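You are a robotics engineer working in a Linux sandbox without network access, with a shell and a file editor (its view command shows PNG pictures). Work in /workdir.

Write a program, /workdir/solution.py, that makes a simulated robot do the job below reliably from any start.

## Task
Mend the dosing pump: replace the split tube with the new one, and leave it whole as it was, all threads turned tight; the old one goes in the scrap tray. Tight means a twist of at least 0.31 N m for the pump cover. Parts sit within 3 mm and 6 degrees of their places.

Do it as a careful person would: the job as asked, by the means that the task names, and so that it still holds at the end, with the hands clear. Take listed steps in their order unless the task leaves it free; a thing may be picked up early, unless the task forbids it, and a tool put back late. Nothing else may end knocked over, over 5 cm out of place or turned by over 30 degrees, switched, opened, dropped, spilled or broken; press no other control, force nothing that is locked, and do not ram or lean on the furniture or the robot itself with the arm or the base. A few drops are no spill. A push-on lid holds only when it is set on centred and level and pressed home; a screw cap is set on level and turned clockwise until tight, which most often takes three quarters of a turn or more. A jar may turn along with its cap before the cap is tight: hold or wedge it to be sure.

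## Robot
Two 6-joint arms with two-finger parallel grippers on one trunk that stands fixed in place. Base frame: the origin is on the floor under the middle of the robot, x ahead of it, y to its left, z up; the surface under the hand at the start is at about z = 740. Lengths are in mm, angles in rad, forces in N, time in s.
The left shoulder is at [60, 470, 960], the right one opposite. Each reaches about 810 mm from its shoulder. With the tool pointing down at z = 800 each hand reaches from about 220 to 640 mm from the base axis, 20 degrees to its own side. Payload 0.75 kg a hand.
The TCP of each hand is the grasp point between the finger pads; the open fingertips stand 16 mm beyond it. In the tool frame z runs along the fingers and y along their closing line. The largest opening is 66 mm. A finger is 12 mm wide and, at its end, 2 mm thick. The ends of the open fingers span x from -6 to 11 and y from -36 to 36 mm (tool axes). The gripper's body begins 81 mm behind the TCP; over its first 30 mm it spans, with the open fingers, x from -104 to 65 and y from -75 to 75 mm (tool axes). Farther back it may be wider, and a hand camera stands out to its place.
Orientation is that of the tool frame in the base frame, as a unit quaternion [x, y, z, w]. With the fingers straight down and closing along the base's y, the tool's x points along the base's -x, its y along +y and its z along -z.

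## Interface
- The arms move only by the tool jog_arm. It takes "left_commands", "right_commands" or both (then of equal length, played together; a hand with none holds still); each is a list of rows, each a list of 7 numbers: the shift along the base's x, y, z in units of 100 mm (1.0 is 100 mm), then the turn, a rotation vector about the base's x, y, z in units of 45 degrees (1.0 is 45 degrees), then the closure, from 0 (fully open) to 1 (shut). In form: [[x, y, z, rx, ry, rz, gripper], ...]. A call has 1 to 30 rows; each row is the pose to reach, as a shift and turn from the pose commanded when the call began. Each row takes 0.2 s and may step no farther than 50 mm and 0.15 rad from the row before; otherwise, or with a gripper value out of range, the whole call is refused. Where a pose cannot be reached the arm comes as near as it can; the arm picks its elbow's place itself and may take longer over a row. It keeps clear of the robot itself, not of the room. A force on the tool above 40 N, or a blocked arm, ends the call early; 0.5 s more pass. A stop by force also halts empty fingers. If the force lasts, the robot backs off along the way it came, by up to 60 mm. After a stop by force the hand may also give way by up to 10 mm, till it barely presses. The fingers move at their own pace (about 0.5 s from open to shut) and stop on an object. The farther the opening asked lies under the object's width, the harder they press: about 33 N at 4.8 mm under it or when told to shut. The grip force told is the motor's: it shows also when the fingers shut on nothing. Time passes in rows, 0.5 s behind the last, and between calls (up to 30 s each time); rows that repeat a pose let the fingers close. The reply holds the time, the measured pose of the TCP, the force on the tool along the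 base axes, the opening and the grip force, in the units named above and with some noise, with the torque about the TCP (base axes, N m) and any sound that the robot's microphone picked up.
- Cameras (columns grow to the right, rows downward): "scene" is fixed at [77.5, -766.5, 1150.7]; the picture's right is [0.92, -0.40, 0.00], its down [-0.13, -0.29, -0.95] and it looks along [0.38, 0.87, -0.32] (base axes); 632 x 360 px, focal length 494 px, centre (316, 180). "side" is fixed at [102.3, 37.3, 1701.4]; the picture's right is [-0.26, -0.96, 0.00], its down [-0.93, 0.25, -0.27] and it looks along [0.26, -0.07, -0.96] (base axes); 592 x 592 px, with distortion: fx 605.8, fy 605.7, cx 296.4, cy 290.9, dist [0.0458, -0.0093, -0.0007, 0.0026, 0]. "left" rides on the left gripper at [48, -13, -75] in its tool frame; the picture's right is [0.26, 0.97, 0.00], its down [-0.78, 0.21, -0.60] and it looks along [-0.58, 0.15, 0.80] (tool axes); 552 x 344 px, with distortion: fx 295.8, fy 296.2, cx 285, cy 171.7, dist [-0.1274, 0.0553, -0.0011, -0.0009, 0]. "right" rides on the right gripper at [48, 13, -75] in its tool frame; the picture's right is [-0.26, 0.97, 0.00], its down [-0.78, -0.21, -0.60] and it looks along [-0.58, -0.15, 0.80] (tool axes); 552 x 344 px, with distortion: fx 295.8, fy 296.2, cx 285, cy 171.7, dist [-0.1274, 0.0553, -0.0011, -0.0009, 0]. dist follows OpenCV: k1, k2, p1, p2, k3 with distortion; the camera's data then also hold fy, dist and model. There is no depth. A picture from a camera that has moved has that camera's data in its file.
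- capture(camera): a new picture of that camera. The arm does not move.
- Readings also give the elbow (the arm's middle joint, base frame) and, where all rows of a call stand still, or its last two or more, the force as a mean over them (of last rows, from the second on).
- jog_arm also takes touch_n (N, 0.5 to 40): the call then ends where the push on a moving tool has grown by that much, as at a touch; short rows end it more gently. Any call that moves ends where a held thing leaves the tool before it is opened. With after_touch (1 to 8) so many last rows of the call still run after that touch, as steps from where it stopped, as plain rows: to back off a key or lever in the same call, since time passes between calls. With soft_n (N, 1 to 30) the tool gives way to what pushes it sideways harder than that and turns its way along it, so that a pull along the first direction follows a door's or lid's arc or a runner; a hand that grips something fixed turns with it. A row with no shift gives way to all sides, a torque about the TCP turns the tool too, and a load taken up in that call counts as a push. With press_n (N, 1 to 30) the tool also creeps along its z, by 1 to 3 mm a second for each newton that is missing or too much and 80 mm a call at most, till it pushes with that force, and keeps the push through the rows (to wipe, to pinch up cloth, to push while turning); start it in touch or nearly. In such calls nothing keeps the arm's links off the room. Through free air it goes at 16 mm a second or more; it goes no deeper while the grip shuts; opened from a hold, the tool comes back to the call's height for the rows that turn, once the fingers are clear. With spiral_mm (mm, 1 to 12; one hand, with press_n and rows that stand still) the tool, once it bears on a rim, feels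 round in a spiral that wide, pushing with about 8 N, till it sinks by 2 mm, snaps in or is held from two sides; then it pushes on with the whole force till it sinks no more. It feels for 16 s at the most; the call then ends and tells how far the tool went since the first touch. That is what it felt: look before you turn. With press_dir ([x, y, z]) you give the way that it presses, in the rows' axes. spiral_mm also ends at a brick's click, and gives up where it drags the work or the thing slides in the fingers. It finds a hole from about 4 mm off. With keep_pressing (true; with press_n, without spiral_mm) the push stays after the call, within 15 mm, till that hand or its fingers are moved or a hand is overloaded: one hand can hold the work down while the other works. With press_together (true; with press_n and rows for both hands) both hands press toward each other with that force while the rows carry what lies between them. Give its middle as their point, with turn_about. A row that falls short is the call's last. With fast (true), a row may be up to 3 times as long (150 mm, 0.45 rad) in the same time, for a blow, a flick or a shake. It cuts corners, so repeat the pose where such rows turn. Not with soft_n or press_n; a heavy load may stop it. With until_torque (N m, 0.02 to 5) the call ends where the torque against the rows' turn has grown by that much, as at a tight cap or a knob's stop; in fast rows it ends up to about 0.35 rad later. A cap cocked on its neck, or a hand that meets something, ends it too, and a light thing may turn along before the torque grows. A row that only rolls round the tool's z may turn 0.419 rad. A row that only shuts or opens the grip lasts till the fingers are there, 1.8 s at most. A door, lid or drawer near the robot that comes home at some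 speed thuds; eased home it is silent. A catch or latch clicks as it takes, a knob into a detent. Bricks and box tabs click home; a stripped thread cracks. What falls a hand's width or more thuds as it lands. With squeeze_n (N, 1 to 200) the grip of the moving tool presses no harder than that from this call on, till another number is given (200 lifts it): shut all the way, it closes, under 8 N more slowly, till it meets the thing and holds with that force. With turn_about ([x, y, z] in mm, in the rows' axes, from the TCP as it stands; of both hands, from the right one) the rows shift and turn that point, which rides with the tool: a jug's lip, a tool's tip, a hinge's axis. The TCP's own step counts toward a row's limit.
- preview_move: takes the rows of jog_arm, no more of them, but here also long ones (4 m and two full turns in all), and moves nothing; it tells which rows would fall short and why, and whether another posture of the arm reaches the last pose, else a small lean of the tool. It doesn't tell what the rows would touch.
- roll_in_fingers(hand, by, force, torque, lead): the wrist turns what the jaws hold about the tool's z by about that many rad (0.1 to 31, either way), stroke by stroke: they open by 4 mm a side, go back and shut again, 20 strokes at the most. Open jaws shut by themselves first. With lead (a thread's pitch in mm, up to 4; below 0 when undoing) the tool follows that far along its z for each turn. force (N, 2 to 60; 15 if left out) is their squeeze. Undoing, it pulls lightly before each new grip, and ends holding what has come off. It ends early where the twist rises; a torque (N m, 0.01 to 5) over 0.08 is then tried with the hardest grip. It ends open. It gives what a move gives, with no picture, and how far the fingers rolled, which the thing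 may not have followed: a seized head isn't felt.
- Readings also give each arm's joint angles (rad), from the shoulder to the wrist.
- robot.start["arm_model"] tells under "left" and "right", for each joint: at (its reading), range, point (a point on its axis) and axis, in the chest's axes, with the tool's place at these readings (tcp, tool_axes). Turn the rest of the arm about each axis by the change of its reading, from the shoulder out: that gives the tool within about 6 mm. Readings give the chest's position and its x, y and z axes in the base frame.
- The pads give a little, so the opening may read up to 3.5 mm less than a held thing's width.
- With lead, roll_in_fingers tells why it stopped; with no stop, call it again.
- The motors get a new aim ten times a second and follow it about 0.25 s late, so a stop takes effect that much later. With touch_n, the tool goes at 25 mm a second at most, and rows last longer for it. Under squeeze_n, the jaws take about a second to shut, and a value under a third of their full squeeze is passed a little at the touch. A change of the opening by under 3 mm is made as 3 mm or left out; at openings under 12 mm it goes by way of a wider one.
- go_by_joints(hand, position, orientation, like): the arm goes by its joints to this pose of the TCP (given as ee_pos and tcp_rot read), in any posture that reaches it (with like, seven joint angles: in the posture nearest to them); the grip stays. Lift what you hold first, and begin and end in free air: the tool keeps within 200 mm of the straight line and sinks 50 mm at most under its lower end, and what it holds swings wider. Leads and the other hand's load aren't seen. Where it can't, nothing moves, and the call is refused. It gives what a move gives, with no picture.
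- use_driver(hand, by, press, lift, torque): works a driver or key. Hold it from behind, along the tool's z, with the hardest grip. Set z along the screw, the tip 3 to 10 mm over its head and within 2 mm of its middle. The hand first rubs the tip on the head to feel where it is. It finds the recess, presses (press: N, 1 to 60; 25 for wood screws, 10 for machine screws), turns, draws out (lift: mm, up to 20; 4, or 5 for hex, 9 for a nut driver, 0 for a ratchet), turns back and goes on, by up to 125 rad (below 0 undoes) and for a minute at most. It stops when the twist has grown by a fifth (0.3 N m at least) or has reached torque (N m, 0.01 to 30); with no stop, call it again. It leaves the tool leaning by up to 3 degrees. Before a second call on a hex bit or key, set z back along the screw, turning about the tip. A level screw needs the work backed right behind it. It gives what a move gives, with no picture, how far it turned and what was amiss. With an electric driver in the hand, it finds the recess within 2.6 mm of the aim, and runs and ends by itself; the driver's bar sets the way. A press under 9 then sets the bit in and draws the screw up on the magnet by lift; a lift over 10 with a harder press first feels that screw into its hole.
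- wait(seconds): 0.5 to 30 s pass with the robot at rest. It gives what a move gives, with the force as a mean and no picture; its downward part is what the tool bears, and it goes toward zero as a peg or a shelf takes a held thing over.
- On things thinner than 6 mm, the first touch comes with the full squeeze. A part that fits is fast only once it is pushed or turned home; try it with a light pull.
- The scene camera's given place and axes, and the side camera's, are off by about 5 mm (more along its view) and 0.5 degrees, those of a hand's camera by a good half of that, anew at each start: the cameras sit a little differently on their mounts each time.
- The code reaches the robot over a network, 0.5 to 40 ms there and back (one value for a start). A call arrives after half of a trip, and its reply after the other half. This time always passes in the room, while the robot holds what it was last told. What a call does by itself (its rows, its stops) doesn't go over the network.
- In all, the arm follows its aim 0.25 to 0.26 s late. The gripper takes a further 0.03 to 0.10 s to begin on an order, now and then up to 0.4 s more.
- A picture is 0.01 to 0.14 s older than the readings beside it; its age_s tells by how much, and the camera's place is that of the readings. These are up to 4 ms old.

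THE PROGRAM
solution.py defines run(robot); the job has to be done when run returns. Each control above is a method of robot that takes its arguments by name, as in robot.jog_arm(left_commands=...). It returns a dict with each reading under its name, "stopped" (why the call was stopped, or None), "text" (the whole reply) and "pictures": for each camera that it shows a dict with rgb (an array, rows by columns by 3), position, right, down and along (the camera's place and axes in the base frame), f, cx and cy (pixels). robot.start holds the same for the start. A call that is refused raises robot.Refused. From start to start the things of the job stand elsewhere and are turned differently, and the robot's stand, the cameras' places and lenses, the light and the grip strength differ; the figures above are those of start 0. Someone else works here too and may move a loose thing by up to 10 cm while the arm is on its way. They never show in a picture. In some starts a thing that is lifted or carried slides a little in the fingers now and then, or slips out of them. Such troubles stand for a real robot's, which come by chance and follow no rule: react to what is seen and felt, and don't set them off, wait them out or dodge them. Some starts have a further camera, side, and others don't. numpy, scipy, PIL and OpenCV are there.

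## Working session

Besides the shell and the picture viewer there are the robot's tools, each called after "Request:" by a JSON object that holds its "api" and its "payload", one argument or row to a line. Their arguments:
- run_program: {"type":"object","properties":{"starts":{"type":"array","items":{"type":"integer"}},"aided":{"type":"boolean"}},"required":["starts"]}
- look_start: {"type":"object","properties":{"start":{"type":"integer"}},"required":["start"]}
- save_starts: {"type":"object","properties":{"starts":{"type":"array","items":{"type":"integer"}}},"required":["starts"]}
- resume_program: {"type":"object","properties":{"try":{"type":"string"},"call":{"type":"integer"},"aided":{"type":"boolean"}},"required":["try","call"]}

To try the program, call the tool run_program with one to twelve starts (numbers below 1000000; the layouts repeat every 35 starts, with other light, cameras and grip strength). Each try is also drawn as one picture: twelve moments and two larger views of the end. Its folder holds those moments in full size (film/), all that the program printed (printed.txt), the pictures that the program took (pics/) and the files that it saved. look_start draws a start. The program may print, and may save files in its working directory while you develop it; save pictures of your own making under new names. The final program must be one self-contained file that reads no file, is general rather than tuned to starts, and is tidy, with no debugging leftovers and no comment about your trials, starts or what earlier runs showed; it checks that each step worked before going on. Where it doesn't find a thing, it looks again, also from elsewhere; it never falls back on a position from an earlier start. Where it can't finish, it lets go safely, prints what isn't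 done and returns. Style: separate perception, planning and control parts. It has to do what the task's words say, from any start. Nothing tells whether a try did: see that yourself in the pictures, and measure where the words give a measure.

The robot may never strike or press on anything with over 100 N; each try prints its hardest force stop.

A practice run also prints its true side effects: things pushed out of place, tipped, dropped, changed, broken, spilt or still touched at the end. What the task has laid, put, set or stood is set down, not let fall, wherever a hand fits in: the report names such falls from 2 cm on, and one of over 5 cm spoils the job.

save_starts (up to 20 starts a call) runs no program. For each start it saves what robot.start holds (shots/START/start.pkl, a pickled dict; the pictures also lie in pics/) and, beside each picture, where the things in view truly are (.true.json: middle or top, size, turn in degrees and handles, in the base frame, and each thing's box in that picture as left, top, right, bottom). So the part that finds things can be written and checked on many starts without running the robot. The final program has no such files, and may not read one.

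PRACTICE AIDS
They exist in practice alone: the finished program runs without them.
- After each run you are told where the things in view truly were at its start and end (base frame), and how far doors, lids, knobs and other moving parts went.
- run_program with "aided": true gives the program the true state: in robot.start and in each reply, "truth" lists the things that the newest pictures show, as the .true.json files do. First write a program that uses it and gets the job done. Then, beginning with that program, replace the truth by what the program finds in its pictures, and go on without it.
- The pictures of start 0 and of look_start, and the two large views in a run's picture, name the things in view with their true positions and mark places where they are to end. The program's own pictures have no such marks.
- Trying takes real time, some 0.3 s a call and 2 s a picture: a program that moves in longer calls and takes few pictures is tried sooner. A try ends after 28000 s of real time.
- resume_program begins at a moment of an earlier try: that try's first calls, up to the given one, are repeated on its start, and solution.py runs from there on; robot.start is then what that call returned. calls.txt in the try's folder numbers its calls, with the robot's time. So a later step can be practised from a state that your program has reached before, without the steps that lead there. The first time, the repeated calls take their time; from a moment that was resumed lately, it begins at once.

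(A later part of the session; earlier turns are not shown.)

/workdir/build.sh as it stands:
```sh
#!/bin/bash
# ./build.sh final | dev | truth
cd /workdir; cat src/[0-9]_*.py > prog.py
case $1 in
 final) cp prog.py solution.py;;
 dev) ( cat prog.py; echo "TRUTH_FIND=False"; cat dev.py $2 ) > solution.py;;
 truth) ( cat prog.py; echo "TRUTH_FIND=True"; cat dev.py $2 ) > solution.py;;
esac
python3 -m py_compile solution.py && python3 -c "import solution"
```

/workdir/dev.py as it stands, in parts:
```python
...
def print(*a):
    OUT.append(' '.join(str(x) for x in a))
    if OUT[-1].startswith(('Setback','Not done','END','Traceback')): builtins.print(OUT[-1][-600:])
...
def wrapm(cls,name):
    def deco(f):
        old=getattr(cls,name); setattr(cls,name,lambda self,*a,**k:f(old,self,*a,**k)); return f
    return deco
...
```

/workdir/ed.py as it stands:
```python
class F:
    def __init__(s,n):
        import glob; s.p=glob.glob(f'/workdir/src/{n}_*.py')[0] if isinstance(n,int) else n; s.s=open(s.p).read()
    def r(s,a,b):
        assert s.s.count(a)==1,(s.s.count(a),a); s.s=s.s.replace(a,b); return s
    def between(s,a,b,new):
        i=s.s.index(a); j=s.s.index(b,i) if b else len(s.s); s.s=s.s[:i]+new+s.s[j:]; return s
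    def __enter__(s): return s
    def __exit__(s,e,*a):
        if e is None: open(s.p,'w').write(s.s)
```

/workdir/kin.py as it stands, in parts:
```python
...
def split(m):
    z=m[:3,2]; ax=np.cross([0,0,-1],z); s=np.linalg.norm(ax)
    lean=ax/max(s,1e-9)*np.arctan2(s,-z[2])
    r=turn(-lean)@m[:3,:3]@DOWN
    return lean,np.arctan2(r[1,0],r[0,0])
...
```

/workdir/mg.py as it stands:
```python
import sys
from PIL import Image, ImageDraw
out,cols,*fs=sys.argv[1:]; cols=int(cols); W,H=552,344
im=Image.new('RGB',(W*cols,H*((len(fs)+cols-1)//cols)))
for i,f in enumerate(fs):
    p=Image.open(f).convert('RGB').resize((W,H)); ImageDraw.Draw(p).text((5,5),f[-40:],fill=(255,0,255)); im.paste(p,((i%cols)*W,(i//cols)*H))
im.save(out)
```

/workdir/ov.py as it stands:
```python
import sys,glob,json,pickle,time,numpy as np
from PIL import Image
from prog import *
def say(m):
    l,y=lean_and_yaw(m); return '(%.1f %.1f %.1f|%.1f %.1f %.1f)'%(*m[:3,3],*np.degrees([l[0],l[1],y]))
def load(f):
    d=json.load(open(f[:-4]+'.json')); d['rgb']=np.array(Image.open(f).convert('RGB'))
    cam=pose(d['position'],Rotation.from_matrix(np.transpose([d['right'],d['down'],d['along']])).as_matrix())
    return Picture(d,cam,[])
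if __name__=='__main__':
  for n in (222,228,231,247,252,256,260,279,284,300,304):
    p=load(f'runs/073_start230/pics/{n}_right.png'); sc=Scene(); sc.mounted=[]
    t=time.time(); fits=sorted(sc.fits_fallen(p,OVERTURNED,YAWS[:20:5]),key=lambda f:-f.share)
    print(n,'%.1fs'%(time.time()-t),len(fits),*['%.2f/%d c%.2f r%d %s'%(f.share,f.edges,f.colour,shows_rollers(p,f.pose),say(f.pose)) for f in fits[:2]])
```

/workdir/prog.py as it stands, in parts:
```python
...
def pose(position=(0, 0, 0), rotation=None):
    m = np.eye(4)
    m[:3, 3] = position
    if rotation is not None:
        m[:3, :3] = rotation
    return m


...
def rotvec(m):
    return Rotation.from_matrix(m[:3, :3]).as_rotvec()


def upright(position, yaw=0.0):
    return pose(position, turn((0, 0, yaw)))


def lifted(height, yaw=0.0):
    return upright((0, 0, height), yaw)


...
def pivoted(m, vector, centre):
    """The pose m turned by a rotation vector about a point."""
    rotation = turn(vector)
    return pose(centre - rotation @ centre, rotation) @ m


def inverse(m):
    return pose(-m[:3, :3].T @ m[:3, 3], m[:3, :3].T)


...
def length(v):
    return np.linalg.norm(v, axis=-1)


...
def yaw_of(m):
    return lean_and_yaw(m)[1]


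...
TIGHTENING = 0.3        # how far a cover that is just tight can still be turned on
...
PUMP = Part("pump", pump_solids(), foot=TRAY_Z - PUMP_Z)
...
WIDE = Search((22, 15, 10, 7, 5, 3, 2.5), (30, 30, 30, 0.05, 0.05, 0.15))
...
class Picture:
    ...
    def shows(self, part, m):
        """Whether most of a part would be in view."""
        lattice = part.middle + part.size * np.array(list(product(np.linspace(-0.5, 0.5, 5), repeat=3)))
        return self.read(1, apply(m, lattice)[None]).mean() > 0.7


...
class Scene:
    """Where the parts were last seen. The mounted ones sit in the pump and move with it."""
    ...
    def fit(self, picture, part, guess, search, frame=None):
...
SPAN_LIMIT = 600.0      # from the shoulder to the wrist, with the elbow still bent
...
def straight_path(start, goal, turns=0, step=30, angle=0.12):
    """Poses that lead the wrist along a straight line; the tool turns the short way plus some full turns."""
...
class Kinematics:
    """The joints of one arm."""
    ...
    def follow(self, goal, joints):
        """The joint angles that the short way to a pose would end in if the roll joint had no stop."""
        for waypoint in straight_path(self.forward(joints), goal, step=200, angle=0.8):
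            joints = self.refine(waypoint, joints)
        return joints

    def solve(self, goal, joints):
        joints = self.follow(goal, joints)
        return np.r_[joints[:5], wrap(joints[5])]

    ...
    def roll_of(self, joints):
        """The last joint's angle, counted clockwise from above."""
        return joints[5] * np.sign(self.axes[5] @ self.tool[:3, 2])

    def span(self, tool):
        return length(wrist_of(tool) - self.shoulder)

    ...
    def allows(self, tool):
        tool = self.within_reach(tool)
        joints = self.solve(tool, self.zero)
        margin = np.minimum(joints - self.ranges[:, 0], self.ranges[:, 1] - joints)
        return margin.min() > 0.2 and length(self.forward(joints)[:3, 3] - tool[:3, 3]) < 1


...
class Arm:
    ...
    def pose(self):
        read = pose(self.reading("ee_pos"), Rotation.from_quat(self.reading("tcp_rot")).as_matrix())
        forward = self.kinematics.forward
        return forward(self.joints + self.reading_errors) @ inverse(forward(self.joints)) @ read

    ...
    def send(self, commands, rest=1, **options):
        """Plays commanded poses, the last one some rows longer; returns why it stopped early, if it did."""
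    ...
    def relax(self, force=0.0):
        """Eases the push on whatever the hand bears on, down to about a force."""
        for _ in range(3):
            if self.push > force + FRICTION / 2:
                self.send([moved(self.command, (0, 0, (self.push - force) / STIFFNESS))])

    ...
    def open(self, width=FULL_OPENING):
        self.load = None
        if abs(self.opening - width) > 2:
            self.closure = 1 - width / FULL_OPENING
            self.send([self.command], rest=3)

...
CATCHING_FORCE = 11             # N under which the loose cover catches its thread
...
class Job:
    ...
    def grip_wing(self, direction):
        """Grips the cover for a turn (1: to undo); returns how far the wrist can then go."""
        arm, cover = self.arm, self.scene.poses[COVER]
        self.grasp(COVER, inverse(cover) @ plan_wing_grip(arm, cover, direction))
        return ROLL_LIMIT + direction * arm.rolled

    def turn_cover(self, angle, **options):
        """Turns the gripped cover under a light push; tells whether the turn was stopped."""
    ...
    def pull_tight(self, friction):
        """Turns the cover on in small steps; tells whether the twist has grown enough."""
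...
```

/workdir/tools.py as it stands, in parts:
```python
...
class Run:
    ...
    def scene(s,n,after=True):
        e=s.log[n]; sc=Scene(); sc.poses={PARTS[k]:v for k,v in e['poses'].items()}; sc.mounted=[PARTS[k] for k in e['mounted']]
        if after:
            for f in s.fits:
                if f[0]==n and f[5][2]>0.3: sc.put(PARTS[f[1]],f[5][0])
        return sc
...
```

Request:
{"api": "run_program", "payload": {
  "starts": [248,249,250,251,252,253,254,255,256,257,258,259]
}}

```text
start 248: the program ran to its end; ended at 512 s after 358 calls; force stops 0; side effects: none; picture: runs/087_start248/film.png
truly, at the start (base frame, mm): dosing pump middle [413.0, 15.0, 789.0], turned -96.0 degrees; new tube middle [371.0, 143.0, 760.0], turned -88.0 degrees; pump rotor middle [428.0, 14.0, 825.0], turned -96.0 degrees; pump cover middle [428.0, 14.0, 849.0], turned -96.0 degrees; split tube middle [401.0, 17.0, 822.0], turned -96.0 degrees; scrap tray top [438.0, -163.0, 749.0], turned -88.0 degrees; scrap tray middle [438.0, -163.0, 760.0], turned -88.0 degrees; service tray middle [443.0, -15.0, 748.0], turned -88.0 degrees; blue coupling middle [411.0, -441.0, 748.0], turned 0.0 degrees; red coupling middle [497.0, -431.0, 748.0], turned 0.0 degrees
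truly, at the end (base frame, mm): dosing pump middle [415.0, 14.0, 789.0], turned -96.0 degrees; new tube middle [404.0, 15.0, 822.0], turned -96.0 degrees; pump rotor middle [430.0, 12.0, 825.0], turned -96.0 degrees; pump cover middle [429.0, 13.0, 850.0], turned -94.0 degrees; split tube middle [435.0, -168.0, 764.0], turned -87.0 degrees; scrap tray top [439.0, -164.0, 749.0], turned -88.0 degrees; blue coupling middle [411.0, -441.0, 748.0], turned 0.0 degrees; red coupling middle [497.0, -431.0, 748.0], turned 0.0 degrees; red coupling middle [368.0, -551.0, 748.0], turned 0.0 degrees; scrap tray middle [439.0, -164.0, 760.0], turned -88.0 degrees; black plug middle [325.0, -583.0, 748.0], turned 180.0 degrees; detergent pack middle [614.0, -454.0, 822.0], turned -90.0 degrees; blue coupling middle [454.0, -601.0, 748.0], turned 0.0 degrees; rinse aid pack middle [614.0, -555.0, 822.0], turned -90.0 degrees; blue hose middle [412.0, -675.0, 744.0]
Done: find the parts.
Done: take the cover off.
Done: take the rotor out.
Done: put the split tube in the scrap tray.
Done: fit the new tube.
Done: fit the rotor.
Done: screw the cover on tight.

start 249: the program ran to its end; ended at 506 s after 342 calls; force stops 0; side effects: none; picture: runs/087_start249/film.png
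truly, at the start (base frame, mm): dosing pump middle [456.0, 81.0, 789.0], turned -91.0 degrees; new tube middle [407.0, 224.0, 760.0], turned -93.0 degrees; pump rotor middle [471.0, 81.0, 825.0], turned -91.0 degrees; pump cover middle [471.0, 81.0, 849.0], turned -91.0 degrees; split tube middle [444.0, 82.0, 822.0], turned -91.0 degrees; scrap tray top [446.0, -87.0, 749.0], turned -93.0 degrees; scrap tray middle [446.0, -87.0, 760.0], turned -93.0 degrees; service tray middle [465.0, 61.0, 748.0], turned -93.0 degrees; blue coupling middle [411.0, -391.0, 748.0], turned 0.0 degrees; red coupling middle [497.0, -381.0, 748.0], turned 0.0 degrees
truly, at the end (base frame, mm): dosing pump middle [458.0, 80.0, 789.0], turned -91.0 degrees; new tube middle [447.0, 80.0, 822.0], turned -90.0 degrees; pump rotor middle [473.0, 80.0, 825.0], turned -90.0 degrees; pump cover middle [473.0, 80.0, 850.0], turned -90.0 degrees; split tube middle [445.0, -87.0, 764.0], turned -94.0 degrees; scrap tray top [447.0, -88.0, 749.0], turned -93.0 degrees; blue coupling middle [411.0, -391.0, 748.0], turned 0.0 degrees; red coupling middle [368.0, -501.0, 748.0], turned 0.0 degrees; black plug middle [325.0, -533.0, 748.0], turned 180.0 degrees; red coupling middle [497.0, -381.0, 748.0], turned 0.0 degrees; detergent pack middle [614.0, -404.0, 822.0], turned -90.0 degrees; blue coupling middle [454.0, -551.0, 748.0], turned 0.0 degrees; scrap tray middle [447.0, -88.0, 760.0], turned -93.0 degrees; rinse aid pack middle [614.0, -505.0, 822.0], turned -90.0 degrees; blue hose middle [412.0, -625.0, 744.0]; red hose middle [497.0, -615.0, 744.0]
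Done: find the parts.
Done: take the cover off.
Done: take the rotor out.
Done: put the split tube in the scrap tray.
Done: fit the new tube.
Done: fit the rotor.
Done: screw the cover on tight.

start 250: the program ran to its end; ended at 471 s after 328 calls; force stops 0; side effects: none; picture: runs/087_start250/film.png
truly, at the start (base frame, mm): dosing pump middle [358.0, 94.0, 789.0], turned -82.0 degrees; new tube middle [350.0, 243.0, 760.0], turned -95.0 degrees; pump rotor middle [373.0, 96.0, 825.0], turned -82.0 degrees; pump cover middle [373.0, 96.0, 849.0], turned -82.0 degrees; split tube middle [346.0, 92.0, 822.0], turned -82.0 degrees; scrap tray top [382.0, -69.0, 749.0], turned -95.0 degrees; scrap tray middle [382.0, -69.0, 760.0], turned -95.0 degrees; service tray middle [404.0, 78.0, 748.0], turned -95.0 degrees; blue coupling middle [361.0, -341.0, 748.0], turned 0.0 degrees; red coupling middle [447.0, -331.0, 748.0], turned 0.0 degrees
truly, at the end (base frame, mm): dosing pump middle [359.0, 93.0, 789.0], turned -82.0 degrees; new tube middle [349.0, 91.0, 822.0], turned -81.0 degrees; pump rotor middle [374.0, 95.0, 825.0], turned -83.0 degrees; pump cover middle [374.0, 95.0, 850.0], turned -80.0 degrees; split tube middle [384.0, -73.0, 764.0], turned -94.0 degrees; scrap tray top [383.0, -70.0, 749.0], turned -95.0 degrees; blue coupling middle [361.0, -341.0, 748.0], turned 0.0 degrees; red coupling middle [318.0, -451.0, 748.0], turned 0.0 degrees; black plug middle [275.0, -483.0, 748.0], turned -180.0 degrees; red coupling middle [447.0, -331.0, 748.0], turned 0.0 degrees; detergent pack middle [565.0, -354.0, 822.0], turned -90.0 degrees; blue coupling middle [404.0, -501.0, 748.0], turned 0.0 degrees; rinse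 aid pack middle [565.0, -455.0, 822.0], turned -90.0 degrees; blue hose middle [362.0, -575.0, 744.0]; red hose middle [447.0, -565.0, 744.0]; service tray middle [404.0, 77.0, 748.0], turned -95.0 degrees
Done: find the parts.
Done: take the cover off.
Done: take the rotor out.
Done: put the split tube in the scrap tray.
Done: fit the new tube.
Done: fit the rotor.
Done: screw the cover on tight.

start 251: the program ran to its end; ended at 763 s after 511 calls; force stops 0; side effects: none; picture: runs/087_start251/film.png
truly, at the start (base frame, mm): dosing pump middle [411.0, -16.0, 789.0], turned -107.0 degrees; new tube middle [399.0, 119.0, 760.0], turned -93.0 degrees; pump rotor middle [425.0, -20.0, 825.0], turned -107.0 degrees; pump cover middle [425.0, -20.0, 849.0], turned -107.0 degrees; split tube middle [399.0, -12.0, 822.0], turned -107.0 degrees; scrap tray top [438.0, -192.0, 749.0], turned -93.0 degrees; scrap tray middle [438.0, -192.0, 760.0], turned -93.0 degrees; service tray middle [456.0, -45.0, 748.0], turned -93.0 degrees; blue coupling middle [411.0, -441.0, 748.0], turned 0.0 degrees; red coupling middle [497.0, -431.0, 748.0], turned 0.0 degrees; detergent pack middle [614.0, -454.0, 822.0], turned -90.0 degrees; red coupling middle [368.0, -551.0, 748.0], turned 0.0 degrees
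truly, at the end (base frame, mm): dosing pump middle [413.0, -17.0, 789.0], turned -110.0 degrees; new tube middle [403.0, -14.0, 822.0], turned -109.0 degrees; pump rotor middle [427.0, -22.0, 825.0], turned -112.0 degrees; pump cover middle [427.0, -22.0, 850.0], turned 71.0 degrees; split tube middle [437.0, -197.0, 764.0], turned -94.0 degrees; scrap tray top [439.0, -191.0, 749.0], turned -93.0 degrees; blue coupling middle [411.0, -441.0, 748.0], turned 0.0 degrees; scrap tray middle [439.0, -191.0, 760.0], turned -93.0 degrees; red coupling middle [497.0, -431.0, 748.0], turned 0.0 degrees; red coupling middle [368.0, -551.0, 748.0], turned 0.0 degrees; black plug middle [325.0, -583.0, 748.0], turned 180.0 degrees; detergent pack middle [614.0, -454.0, 822.0], turned -90.0 degrees; blue coupling middle [454.0, -601.0, 748.0], turned 0.0 degrees; rinse aid pack middle [614.0, -555.0, 822.0], turned -90.0 degrees; service tray middle [457.0, -44.0, 748.0], turned -93.0 degrees
Done: find the parts.
Done: take the cover off.
Done: take the rotor out.
Done: put the split tube in the scrap tray.
Done: fit the new tube.
Setback: the rotor is not where it was.
Done: fit the rotor.
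Done: screw the cover on tight.

start 252: the program ran to its end; ended at 532 s after 379 calls; force stops 0; side effects: none; picture: runs/087_start252/film.png
truly, at the start (base frame, mm): dosing pump middle [373.0, 54.0, 789.0], turned -99.0 degrees; new tube middle [480.0, 198.0, 760.0], turned -107.0 degrees; pump rotor middle [388.0, 51.0, 825.0], turned -99.0 degrees; pump cover middle [388.0, 51.0, 849.0], turned -99.0 degrees; split tube middle [361.0, 55.0, 822.0], turned -99.0 degrees; scrap tray top [393.0, -107.0, 749.0], turned -93.0 degrees; scrap tray middle [393.0, -107.0, 760.0], turned -93.0 degrees; service tray middle [410.0, 41.0, 748.0], turned -93.0 degrees; blue coupling middle [361.0, -341.0, 748.0], turned 0.0 degrees; red coupling middle [447.0, -331.0, 748.0], turned 0.0 degrees
truly, at the end (base frame, mm): dosing pump middle [375.0, 52.0, 789.0], turned -99.0 degrees; new tube middle [363.0, 54.0, 822.0], turned -99.0 degrees; pump rotor middle [389.0, 50.0, 825.0], turned -99.0 degrees; pump cover middle [390.0, 50.0, 850.0], turned -97.0 degrees; split tube middle [393.0, -109.0, 764.0], turned -92.0 degrees; scrap tray top [394.0, -108.0, 749.0], turned -93.0 degrees; blue coupling middle [361.0, -341.0, 748.0], turned 0.0 degrees; red coupling middle [318.0, -451.0, 748.0], turned 0.0 degrees; black plug middle [275.0, -483.0, 748.0], turned 180.0 degrees; red coupling middle [447.0, -331.0, 748.0], turned 0.0 degrees; blue coupling middle [404.0, -501.0, 748.0], turned 0.0 degrees; detergent pack middle [564.0, -355.0, 822.0], turned -90.0 degrees; rinse aid pack middle [564.0, -456.0, 822.0], turned -90.0 degrees; blue hose middle [362.0, -575.0, 744.0]; scrap tray middle [394.0, -108.0, 760.0], turned -93.0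 degrees; red hose middle [447.0, -565.0, 744.0]
Done: find the parts.
Done: take the cover off.
Done: take the rotor out.
Done: put the split tube in the scrap tray.
Done: fit the new tube.
Done: fit the rotor.
Done: screw the cover on tight.

start 253: the program ran to its end; ended at 524 s after 371 calls; force stops 0; side effects: none; picture: runs/087_start253/film.png
truly, at the start (base frame, mm): dosing pump middle [453.0, 47.0, 789.0], turned -85.0 degrees; new tube middle [346.0, 170.0, 760.0], turned -90.0 degrees; pump rotor middle [468.0, 48.0, 825.0], turned -85.0 degrees; pump cover middle [468.0, 48.0, 849.0], turned -85.0 degrees; split tube middle [440.0, 46.0, 822.0], turned -85.0 degrees; scrap tray top [403.0, -138.0, 749.0], turned -90.0 degrees; scrap tray middle [403.0, -138.0, 760.0], turned -90.0 degrees; service tray middle [413.0, 10.0, 748.0], turned -90.0 degrees; blue coupling middle [361.0, -391.0, 748.0], turned 0.0 degrees; red coupling middle [447.0, -381.0, 748.0], turned 0.0 degrees; detergent pack middle [565.0, -404.0, 822.0], turned -90.0 degrees; pump leaflet middle [733.0, 20.0, 873.0], turned -93.0 degrees
truly, at the end (base frame, mm): dosing pump middle [455.0, 50.0, 789.0], turned -82.0 degrees; new tube middle [445.0, 48.0, 822.0], turned -83.0 degrees; pump rotor middle [470.0, 51.0, 825.0], turned -83.0 degrees; pump cover middle [470.0, 52.0, 850.0], turned -81.0 degrees; split tube middle [406.0, -143.0, 764.0], turned -90.0 degrees; scrap tray top [404.0, -139.0, 749.0], turned -90.0 degrees; blue coupling middle [361.0, -391.0, 748.0], turned 0.0 degrees; red coupling middle [318.0, -501.0, 748.0], turned 0.0 degrees; red coupling middle [447.0, -381.0, 748.0], turned 0.0 degrees; black plug middle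 [275.0, -533.0, 748.0], turned -180.0 degrees; detergent pack middle [565.0, -404.0, 822.0], turned -90.0 degrees; blue coupling middle [404.0, -551.0, 748.0], turned 0.0 degrees; scrap tray middle [404.0, -139.0, 760.0], turned -90.0 degrees; rinse aid pack middle [565.0, -505.0, 822.0], turned -90.0 degrees; blue hose middle [362.0, -625.0, 744.0]; red hose middle [447.0, -615.0, 744.0]
Done: find the parts.
Done: take the cover off.
Done: take the rotor out.
Done: put the split tube in the scrap tray.
Done: fit the new tube.
Done: fit the rotor.
Done: screw the cover on tight.

start 254: the program ran to its end; ended at 631 s after 445 calls; force stops 0; side effects: none; picture: runs/087_start254/film.png
truly, at the start (base frame, mm): dosing pump middle [409.0, 59.0, 789.0], turned -87.0 degrees; new tube middle [377.0, 191.0, 760.0], turned -88.0 degrees; pump rotor middle [424.0, 60.0, 825.0], turned -87.0 degrees; pump cover middle [424.0, 60.0, 849.0], turned -87.0 degrees; split tube middle [397.0, 59.0, 822.0], turned -87.0 degrees; scrap tray top [448.0, -115.0, 749.0], turned -88.0 degrees; scrap tray middle [448.0, -115.0, 760.0], turned -88.0 degrees; service tray middle [451.0, 34.0, 748.0], turned -88.0 degrees; blue coupling middle [411.0, -341.0, 748.0], turned 0.0 degrees; detergent pack middle [614.0, -355.0, 822.0], turned -90.0 degrees; pump leaflet middle [781.0, 120.0, 873.0], turned -86.0 degrees; red coupling middle [368.0, -451.0, 748.0], turned 0.0 degrees
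truly, at the end (base frame, mm): dosing pump middle [411.0, 58.0, 789.0], turned -87.0 degrees; new tube middle [401.0, 57.0, 822.0], turned -86.0 degrees; pump rotor middle [426.0, 58.0, 825.0], turned -87.0 degrees; pump cover middle [426.0, 59.0, 850.0], turned -84.0 degrees; split tube middle [441.0, -117.0, 764.0], turned -88.0 degrees; scrap tray top [449.0, -116.0, 749.0], turned -88.0 degrees; blue coupling middle [411.0, -341.0, 748.0], turned 0.0 degrees; red coupling middle [368.0, -451.0, 748.0], turned 0.0 degrees; black plug middle [325.0, -483.0, 748.0], turned 180.0 degrees; red coupling middle [497.0, -331.0, 748.0], turned 0.0 degrees; blue coupling middle [454.0, -501.0, 748.0], turned 0.0 degrees; detergent pack middle [614.0, -355.0, 822.0], turned -90.0 degrees; blue hose middle [412.0, -575.0, 744.0]; rinse aid pack middle [614.0, -456.0, 822.0], turned -90.0 degrees; scrap tray middle [449.0, -116.0, 760.0], turned -88.0 degrees; red hose middle [497.0, -565.0, 744.0]
Done: find the parts.
Done: take the cover off.
Done: take the rotor out.
Done: put the split tube in the scrap tray.
Done: fit the new tube.
Done: fit the rotor.
Done: screw the cover on tight.

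start 255: the program ran to its end; ended at 608 s after 434 calls; force stops 0; side effects: none; picture: runs/087_start255/film.png
truly, at the start (base frame, mm): dosing pump middle [429.0, 49.0, 789.0], turned -90.0 degrees; new tube middle [347.0, 204.0, 760.0], turned -89.0 degrees; pump rotor middle [444.0, 49.0, 825.0], turned -90.0 degrees; pump cover middle [444.0, 49.0, 849.0], turned -90.0 degrees; split tube middle [416.0, 50.0, 822.0], turned -90.0 degrees; scrap tray top [411.0, -103.0, 749.0], turned -89.0 degrees; scrap tray middle [411.0, -103.0, 760.0], turned -89.0 degrees; service tray middle [417.0, 46.0, 748.0], turned -89.0 degrees; blue coupling middle [361.0, -391.0, 748.0], turned 0.0 degrees; red coupling middle [447.0, -381.0, 748.0], turned 0.0 degrees; detergent pack middle [564.0, -404.0, 822.0], turned -90.0 degrees; pump leaflet middle [715.0, 43.0, 873.0], turned -81.0 degrees
truly, at the end (base frame, mm): dosing pump middle [430.0, 48.0, 789.0], turned -90.0 degrees; new tube middle [420.0, 48.0, 822.0], turned -90.0 degrees; pump rotor middle [445.0, 48.0, 825.0], turned -92.0 degrees; pump cover middle [445.0, 48.0, 850.0], turned -88.0 degrees; split tube middle [415.0, -107.0, 764.0], turned -89.0 degrees; scrap tray top [412.0, -103.0, 749.0], turned -89.0 degrees; blue coupling middle [361.0, -391.0, 748.0], turned 0.0 degrees; red coupling middle [447.0, -381.0, 748.0], turned 0.0 degrees; red coupling middle [318.0, -501.0, 748.0], turned 0.0 degrees; detergent pack middle [564.0, -404.0, 822.0], turned -90.0 degrees; black plug middle [275.0, -533.0, 748.0], turned 180.0 degrees; blue coupling middle [404.0, -551.0, 748.0], turned 0.0 degrees; rinse aid pack middle [564.0, -505.0, 822.0], turned -90.0 degrees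; scrap tray middle [412.0, -103.0, 760.0], turned -89.0 degrees; blue hose middle [362.0, -625.0, 744.0]; red hose middle [447.0, -615.0, 744.0]
Done: find the parts.
Done: take the cover off.
Setback: the split tube sticks to the rotor.
Done: take the rotor out.
Done: put the split tube in the scrap tray.
Done: fit the new tube.
Done: fit the rotor.
Done: screw the cover on tight.

start 256: the program ran to its end; ended at 541 s after 381 calls; force stops 0; side effects: none; picture: runs/087_start256/film.png
truly, at the start (base frame, mm): dosing pump middle [351.0, 2.0, 789.0], turned -86.0 degrees; new tube middle [324.0, 123.0, 760.0], turned -88.0 degrees; pump rotor middle [366.0, 4.0, 825.0], turned -86.0 degrees; pump cover middle [366.0, 4.0, 849.0], turned -86.0 degrees; split tube middle [339.0, 2.0, 822.0], turned -86.0 degrees; scrap tray top [391.0, -183.0, 749.0], turned -88.0 degrees; scrap tray middle [391.0, -183.0, 760.0], turned -88.0 degrees; service tray middle [396.0, -35.0, 748.0], turned -88.0 degrees; blue coupling middle [361.0, -391.0, 748.0], turned 0.0 degrees; red coupling middle [447.0, -381.0, 748.0], turned 0.0 degrees; detergent pack middle [564.0, -404.0, 822.0], turned -90.0 degrees; red coupling middle [318.0, -501.0, 748.0], turned 0.0 degrees; rinse aid pack middle [564.0, -505.0, 822.0], turned -90.0 degrees; black plug middle [275.0, -533.0, 748.0], turned 180.0 degrees; blue coupling middle [404.0, -551.0, 748.0], turned 0.0 degrees
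truly, at the end (base frame, mm): dosing pump middle [352.0, 2.0, 789.0], turned -86.0 degrees; new tube middle [341.0, 1.0, 822.0], turned -86.0 degrees; pump rotor middle [367.0, 3.0, 825.0], turned 97.0 degrees; pump cover middle [367.0, 3.0, 850.0], turned -86.0 degrees; split tube middle [391.0, -188.0, 764.0], turned -89.0 degrees; scrap tray top [392.0, -184.0, 749.0], turned -88.0 degrees; blue coupling middle [361.0, -391.0, 748.0], turned 0.0 degrees; red coupling middle [447.0, -381.0, 748.0], turned 0.0 degrees; red coupling middle [318.0, -501.0, 748.0], turned 0.0 degrees; scrap tray middle [392.0, -184.0, 760.0], turned -88.0 degrees; detergent pack middle [564.0, -404.0, 822.0], turned -90.0 degrees; black plug middle [275.0, -533.0, 748.0], turned 180.0 degrees; blue coupling middle [404.0, -551.0, 748.0], turned 0.0 degrees; rinse aid pack middle [564.0, -505.0, 822.0], turned -90.0 degrees; blue hose middle [362.0, -625.0, 744.0]; red hose middle [447.0, -615.0, 744.0]
Done: find the parts.
Done: take the cover off.
Done: take the rotor out.
Done: put the split tube in the scrap tray.
Done: fit the new tube.
Done: fit the rotor.
Done: screw the cover on tight.

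start 257: the program ran to its end; ended at 675 s after 451 calls; force stops 0; side effects: none; picture: runs/087_start257/film.png
truly, at the start (base frame, mm): dosing pump middle [424.0, -17.0, 789.0], turned -104.0 degrees; new tube middle [399.0, 127.0, 760.0], turned -94.0 degrees; pump rotor middle [438.0, -21.0, 825.0], turned -104.0 degrees; pump cover middle [438.0, -21.0, 849.0], turned -104.0 degrees; split tube middle [412.0, -14.0, 822.0], turned -104.0 degrees; scrap tray top [432.0, -184.0, 749.0], turned -94.0 degrees; scrap tray middle [432.0, -184.0, 760.0], turned -94.0 degrees; service tray middle [454.0, -37.0, 748.0], turned -94.0 degrees; pump leaflet middle [735.0, 44.0, 873.0], turned -92.0 degrees; blue coupling middle [411.0, -441.0, 748.0], turned 0.0 degrees; red coupling middle [497.0, -431.0, 748.0], turned 0.0 degrees
truly, at the end (base frame, mm): dosing pump middle [426.0, -25.0, 789.0], turned -78.0 degrees; new tube middle [416.0, -27.0, 822.0], turned -79.0 degrees; pump rotor middle [441.0, -22.0, 825.0], turned -79.0 degrees; pump cover middle [441.0, -22.0, 849.0], turned -82.0 degrees; split tube middle [434.0, -185.0, 764.0], turned -95.0 degrees; scrap tray top [434.0, -183.0, 749.0], turned -94.0 degrees; blue coupling middle [411.0, -441.0, 748.0], turned 0.0 degrees; red coupling middle [368.0, -551.0, 748.0], turned 0.0 degrees; scrap tray middle [434.0, -183.0, 760.0], turned -94.0 degrees; red coupling middle [497.0, -431.0, 748.0], turned 0.0 degrees; black plug middle [325.0, -583.0, 748.0], turned 180.0 degrees; detergent pack middle [614.0, -454.0, 822.0], turned -90.0 degrees; blue coupling middle [454.0, -601.0, 748.0], turned 0.0 degrees; rinse aid pack middle [614.0, -555.0, 822.0], turned -90.0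 degrees
Done: find the parts.
Done: take the cover off.
Done: take the rotor out.
Done: put the split tube in the scrap tray.
Done: fit the new tube.
Done: fit the rotor.
Done: screw the cover on tight.

start 258: the program ran to its end; ended at 638 s after 447 calls; force stops 0; side effects: none; picture: runs/087_start258/film.png
truly, at the start (base frame, mm): dosing pump middle [390.0, 31.0, 789.0], turned -101.0 degrees; new tube middle [467.0, 174.0, 760.0], turned -96.0 degrees; pump rotor middle [405.0, 28.0, 825.0], turned -101.0 degrees; pump cover middle [405.0, 28.0, 849.0], turned -101.0 degrees; split tube middle [378.0, 33.0, 822.0], turned -101.0 degrees; scrap tray top [392.0, -137.0, 749.0], turned -90.0 degrees; scrap tray middle [392.0, -137.0, 760.0], turned -90.0 degrees; service tray middle [403.0, 10.0, 748.0], turned -90.0 degrees; blue coupling middle [361.0, -391.0, 748.0], turned 0.0 degrees; red coupling middle [447.0, -381.0, 748.0], turned 0.0 degrees; detergent pack middle [564.0, -404.0, 822.0], turned -90.0 degrees
truly, at the end (base frame, mm): dosing pump middle [392.0, 27.0, 789.0], turned -101.0 degrees; new tube middle [382.0, 29.0, 822.0], turned -101.0 degrees; pump rotor middle [407.0, 25.0, 825.0], turned -100.0 degrees; pump cover middle [407.0, 25.0, 850.0], turned -100.0 degrees; split tube middle [394.0, -143.0, 764.0], turned -91.0 degrees; scrap tray top [394.0, -140.0, 749.0], turned -90.0 degrees; blue coupling middle [361.0, -391.0, 748.0], turned 0.0 degrees; red coupling middle [447.0, -381.0, 748.0], turned 0.0 degrees; red coupling middle [318.0, -501.0, 748.0], turned 0.0 degrees; detergent pack middle [564.0, -404.0, 822.0], turned -90.0 degrees; black plug middle [275.0, -533.0, 748.0], turned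 180.0 degrees; blue coupling middle [404.0, -551.0, 748.0], turned 0.0 degrees; scrap tray middle [394.0, -140.0, 760.0], turned -90.0 degrees; rinse aid pack middle [564.0, -505.0, 822.0], turned -90.0 degrees; blue hose middle [362.0, -625.0, 744.0]; red hose middle [447.0, -615.0, 744.0]
Done: find the parts.
Done: take the cover off.
Done: take the rotor out.
Done: put the split tube in the scrap tray.
Setback: the new tube is not where it was.
Done: fit the new tube.
Done: fit the rotor.
Done: screw the cover on tight.

start 259: the program ran to its end; ended at 586 s after 422 calls; force stops 0; side effects: none; picture: runs/087_start259/film.png
truly, at the start (base frame, mm): dosing pump middle [428.0, 22.0, 789.0], turned -85.0 degrees; new tube middle [334.0, 134.0, 760.0], turned -86.0 degrees; pump rotor middle [443.0, 23.0, 825.0], turned -85.0 degrees; pump cover middle [443.0, 23.0, 849.0], turned -85.0 degrees; split tube middle [416.0, 20.0, 822.0], turned -85.0 degrees; scrap tray top [412.0, -170.0, 749.0], turned -86.0 degrees; service tray middle [412.0, -21.0, 748.0], turned -86.0 degrees; scrap tray middle [412.0, -170.0, 760.0], turned -86.0 degrees; blue coupling middle [361.0, -391.0, 748.0], turned 0.0 degrees
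truly, at the end (base frame, mm): dosing pump middle [427.0, 23.0, 789.0], turned -84.0 degrees; new tube middle [416.0, 22.0, 822.0], turned -84.0 degrees; pump rotor middle [442.0, 25.0, 825.0], turned -83.0 degrees; pump cover middle [442.0, 25.0, 850.0], turned -82.0 degrees; split tube middle [408.0, -170.0, 764.0], turned -87.0 degrees; scrap tray top [412.0, -170.0, 749.0], turned -86.0 degrees; blue coupling middle [361.0, -391.0, 748.0], turned 0.0 degrees; red coupling middle [318.0, -501.0, 748.0], turned 0.0 degrees; red coupling middle [447.0, -381.0, 748.0], turned 0.0 degrees; black plug middle [275.0, -533.0, 748.0], turned 180.0 degrees; detergent pack middle [564.0, -404.0, 822.0], turned -90.0 degrees; scrap tray middle [412.0, -170.0, 760.0], turned -86.0 degrees; blue coupling middle [404.0, -551.0, 748.0], turned 0.0 degrees; rinse aid pack middle [564.0, -505.0, 822.0], turned -90.0 degrees; blue hose middle [362.0, -625.0, 744.0]; red hose middle [447.0, -615.0, 744.0]
Done: find the parts.
Done: take the cover off.
Done: take the rotor out.
Done: put the split tube in the scrap tray.
Done: fit the new tube.
Done: fit the rotor.
Setback: the cover slipped out of the fingers.
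Done: screw the cover on tight.
```

```bash
cd /workdir && cat > py.py <<'EOF'
import sys,glob
from ov import *
run=sys.argv[1]; x,y,yaw=map(float,sys.argv[2:5]); m=upright((x,y,807),np.radians(yaw))
for f in sorted(glob.glob(f'runs/{run}/pics/*_left.png')+glob.glob(f'runs/{run}/pics/*_right.png')):
    p=load(f); sc=Scene(); sc.mounted=[]
    if not p.shows(PUMP,m): continue
    fs=[sc.fit(p,PUMP,m@pose((dx,dy,0))@lifted(0,a),WIDE) for a in (-0.2,0,0.2,0.4) for dx,dy in ((0,0),(12,0),(-12,0),(0,12),(0,-12))]; b=max(fs,key=lambda f:f.share)
    if b.share>0.35: print(f.split('/')[-1][:5],'%.0f'%np.degrees(yaw_of(b.pose)),end='; ')
EOF
python3 py.py 087_start257 438 -21 -104; echo; ls runs/087_start257/pics/*.png | wc -l
```

```text
000_r -105; 003_l -105; 006_l -105; 018_l -105; 023_l -106; 032_r -106; 038_r -105; 058_r -106; 073_r -107; 097_r -106; 101_r -106; 114_r -106; 137_r -106; 168_l -106; 182_l -106; 185_l -106; 207_l -106; 212_r -106; 243_r -106; 246_r -105; 256_r -105; 261_r -106; 262_r -106; 265_r -106; 287_r -106; 291_r -106; 301_r -106; 303_r -106; 317_r -78; 320_r -78; 325_r -78; 342_r -78; 370_r -79; 393_r -79; 449_r -79; 453_r -79; 477_r -79; 500_r -79; 
88
```

```bash
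cd /workdir && ls runs/087_start257/pics/*.png | sed 's/.*\///' | awk -F_ '$1>=280' | tr '\n' ' '; python3 mg.py v/m.png 4 $(ls runs/087_start257/pics/*.png | awk -F/ '{split($4,a,"_"); if (a[1]>=287 && a[1]<=375) print}'); awk '$1>=235 && $1<=290' runs/087_start257/calls.txt | tr '\n' ';'
```

```text
285_right.png 287_right.png 291_right.png 293_right.png 298_right.png 301_right.png 303_right.png 317_right.png 320_right.png 325_right.png 342_right.png 348_right.png 361_right.png 370_right.png 372_right.png 377_right.png 393_right.png 397_right.png 408_right.png 413_right.png 416_right.png 421_right.png 426_right.png 432_right.png 434_right.png 439_right.png 442_right.png 449_right.png 453_right.png 459_right.png 477_right.png 482_right.png 492_right.png 500_right.png 235 339.5 s jog_arm;236 340.6 s jog_arm;237 340.6 s capture;238 341.7 s jog_arm;239 342.9 s jog_arm;240 344.6 s jog_arm;241 345.9 s jog_arm;242 347.0 s jog_arm;243 348.1 s jog_arm;244 350.2 s jog_arm;245 351.8 s jog_arm;246 353.9 s jog_arm;247 353.9 s capture;248 355.2 s jog_arm;249 355.2 s capture;250 356.6 s jog_arm;251 357.7 s jog_arm;252 358.8 s jog_arm;253 358.8 s capture;254 360.1 s jog_arm;255 360.1 s capture;256 361.4 s jog_arm;257 362.6 s jog_arm;258 363.7 s jog_arm;259 364.8 s jog_arm;260 364.8 s capture;261 366.1 s jog_arm;262 367.3 s jog_arm;263 367.3 s capture;264 368.6 s jog_arm;265 368.6 s capture;266 370.7 s jog_arm;267 371.6 s jog_arm;268 372.6 s jog_arm;269 374.5 s jog_arm;270 380.2 s jog_arm;271 385.9 s jog_arm;272 386.9 s jog_arm;273 388.4 s jog_arm;274 394.1 s jog_arm;275 399.8 s jog_arm;276 400.7 s jog_arm;277 400.7 s capture;278 408.8 s jog_arm;279 412.7 s jog_arm;280 412.7 s capture;281 415.8 s jog_arm;282 417.4 s jog_arm;283 418.7 s jog_arm;284 418.7 s capture;285 419.9 s jog_arm;286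 421.0 s jog_arm;287 422.1 s jog_arm;288 424.0 s jog_arm;289 424.9 s jog_arm;290 430.7 s jog_arm;
```

View /workdir/v/m.png

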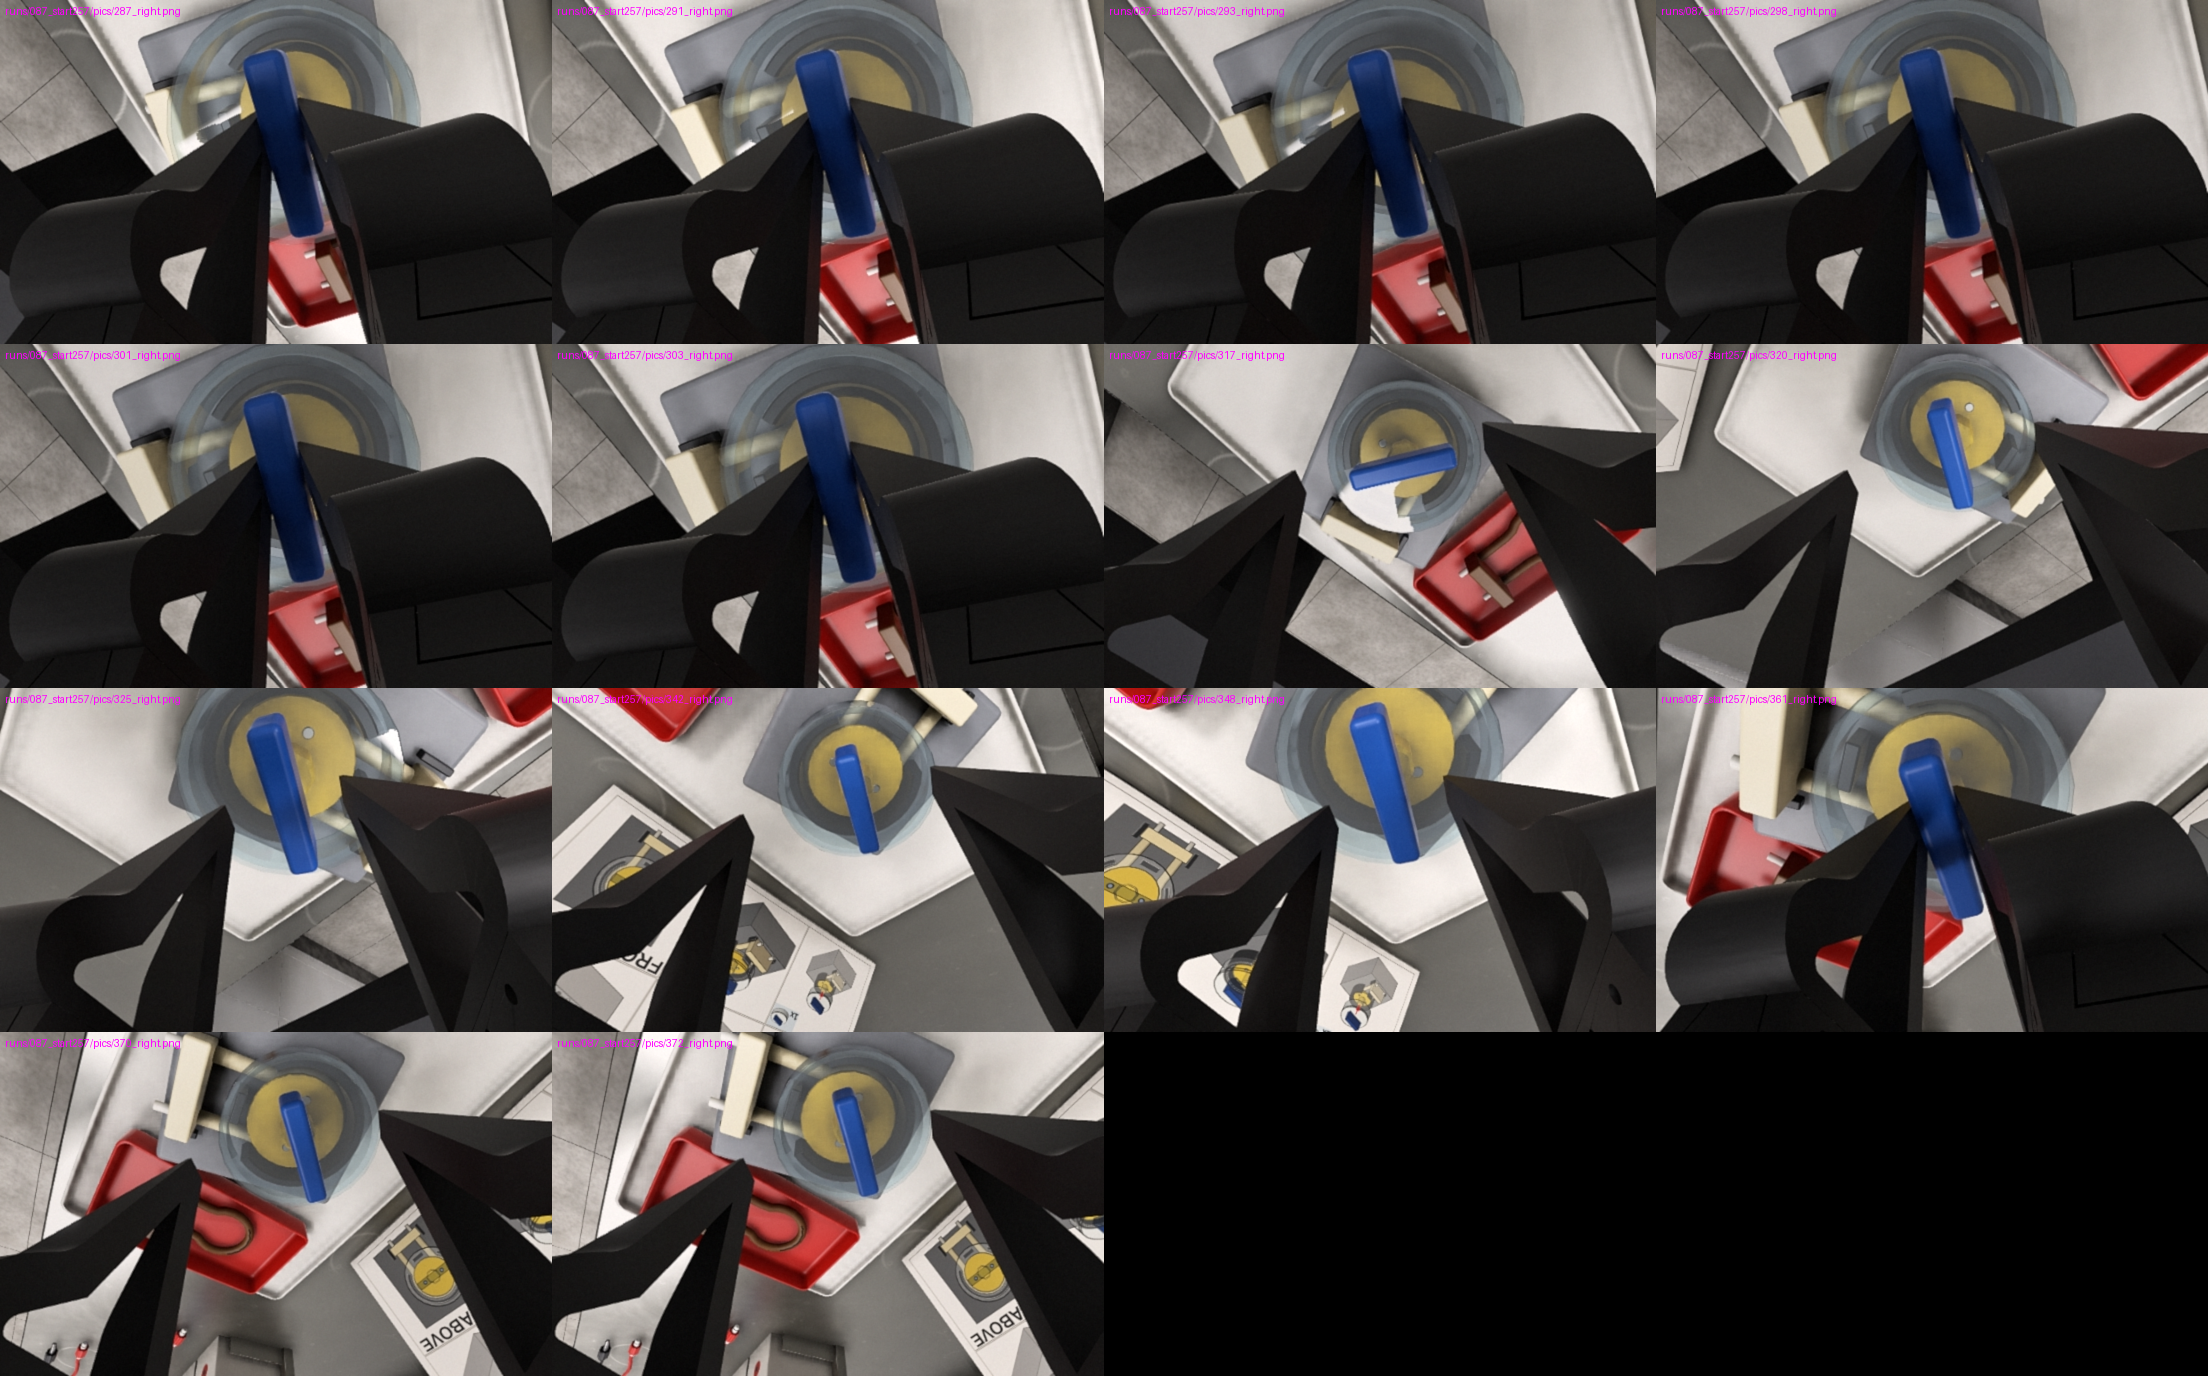

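```bash
cd /workdir && python3 - <<'EOF'
import json,pickle,numpy as np
from ov import *
S=pickle.load(open('shots/12/start.pkl','rb')); k=Kinematics(S,'right'); print(k.ranges[5])
d=S['pictures']['right']; tool=pose(S['right_ee_pos'],Rotation.from_quat(S['right_tcp_rot']).as_matrix())
mount=inverse(tool)@pose(d['position'],Rotation.from_matrix(np.transpose([d['right'],d['down'],d['along']])).as_matrix())
for n in (303,317):
    t=load(f'runs/087_start257/pics/{n}_right.png').camera@inverse(mount); print(n,k.roll_of(k.solve(t,k.zero)))
EOF
PYTHONPATH=. python3 - <<'EOF'
from ed import F
with F(3) as f:
    f.r('''        """A straight path from a pose with these joint angles; it turns the way that avoids the roll joint's stop."""
        return straight_path(start, goal, round(self.roll_of(self.follow(goal, joints)) / (2 * np.pi)))
''','''        """A straight path from a pose with these joint angles; a wide turn avoids the roll joint's stop."""
        roll = self.roll_of(self.follow(goal, joints))
        return straight_path(start, goal, round(roll / (2 * np.pi)) if abs(roll - self.roll_of(joints)) > 0.2 else 0)
''')
    f.r('''def plan_twists(rolled):''','''def plan_first_turn(arm, centre):
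    """Commands that turn the held cover a little way on; they end where the arm or the wrist can go no farther."""
    turns = (pivoted(arm.command, (0, 0, -0.06 * step), centre) for step in range(1, 8))
    return list(takewhile(lambda tool: arm.kinematics.span(tool) < SPAN_LIMIT and arm.kinematics.allows(tool), turns))


def plan_twists(rolled):''')
with F(5) as f:
    f.r('''        arm, centre = self.arm, self.scene.poses[PUMP][:3, 3]
        arm.relax(CATCHING_FORCE)
        turns = [pivoted(arm.command, (0, 0, -0.06 * step), centre) for step in range(1, 8)]
        turns = list(takewhile(lambda tool: arm.kinematics.span(tool) < SPAN_LIMIT, turns))
        self.wound = 0.06 * len(turns)
        arm.send(turns)
''','''        arm, start = self.arm, self.arm.command
        arm.relax(CATCHING_FORCE)
        arm.send(plan_first_turn(arm, self.scene.poses[PUMP][:3, 3]))
        self.wound = length(rotvec(arm.command @ inverse(start)))
''')
    f.r('''            tight = self.turn_cover(-self.grip_wing(-1), step=0.08, until_torque=0.3) and self.pull_tight(friction)
''','''            stroke = self.grip_wing(-1) - TIGHTENING
            tight = self.turn_cover(-stroke, step=0.08, until_torque=0.3) and self.pull_tight(friction)
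''')
EOF
cat > exp/z3.py <<'EOF'
@wrapm(Job,'start_thread')
def _(old,self):
    a=self.arm; r=a.rolled; old(self); builtins.print('start_thread roll %.2f>%.2f wound %.2f span %d'%(r,a.rolled,self.wound,a.kinematics.span(a.command)))
EOF
./build.sh dev exp/z3.py; awk 'length>120{print FILENAME": "FNR}' prog.py
```

```text
[-3.05433  3.05433]
303 2.695809286127097
317 3.0520141053278103
```

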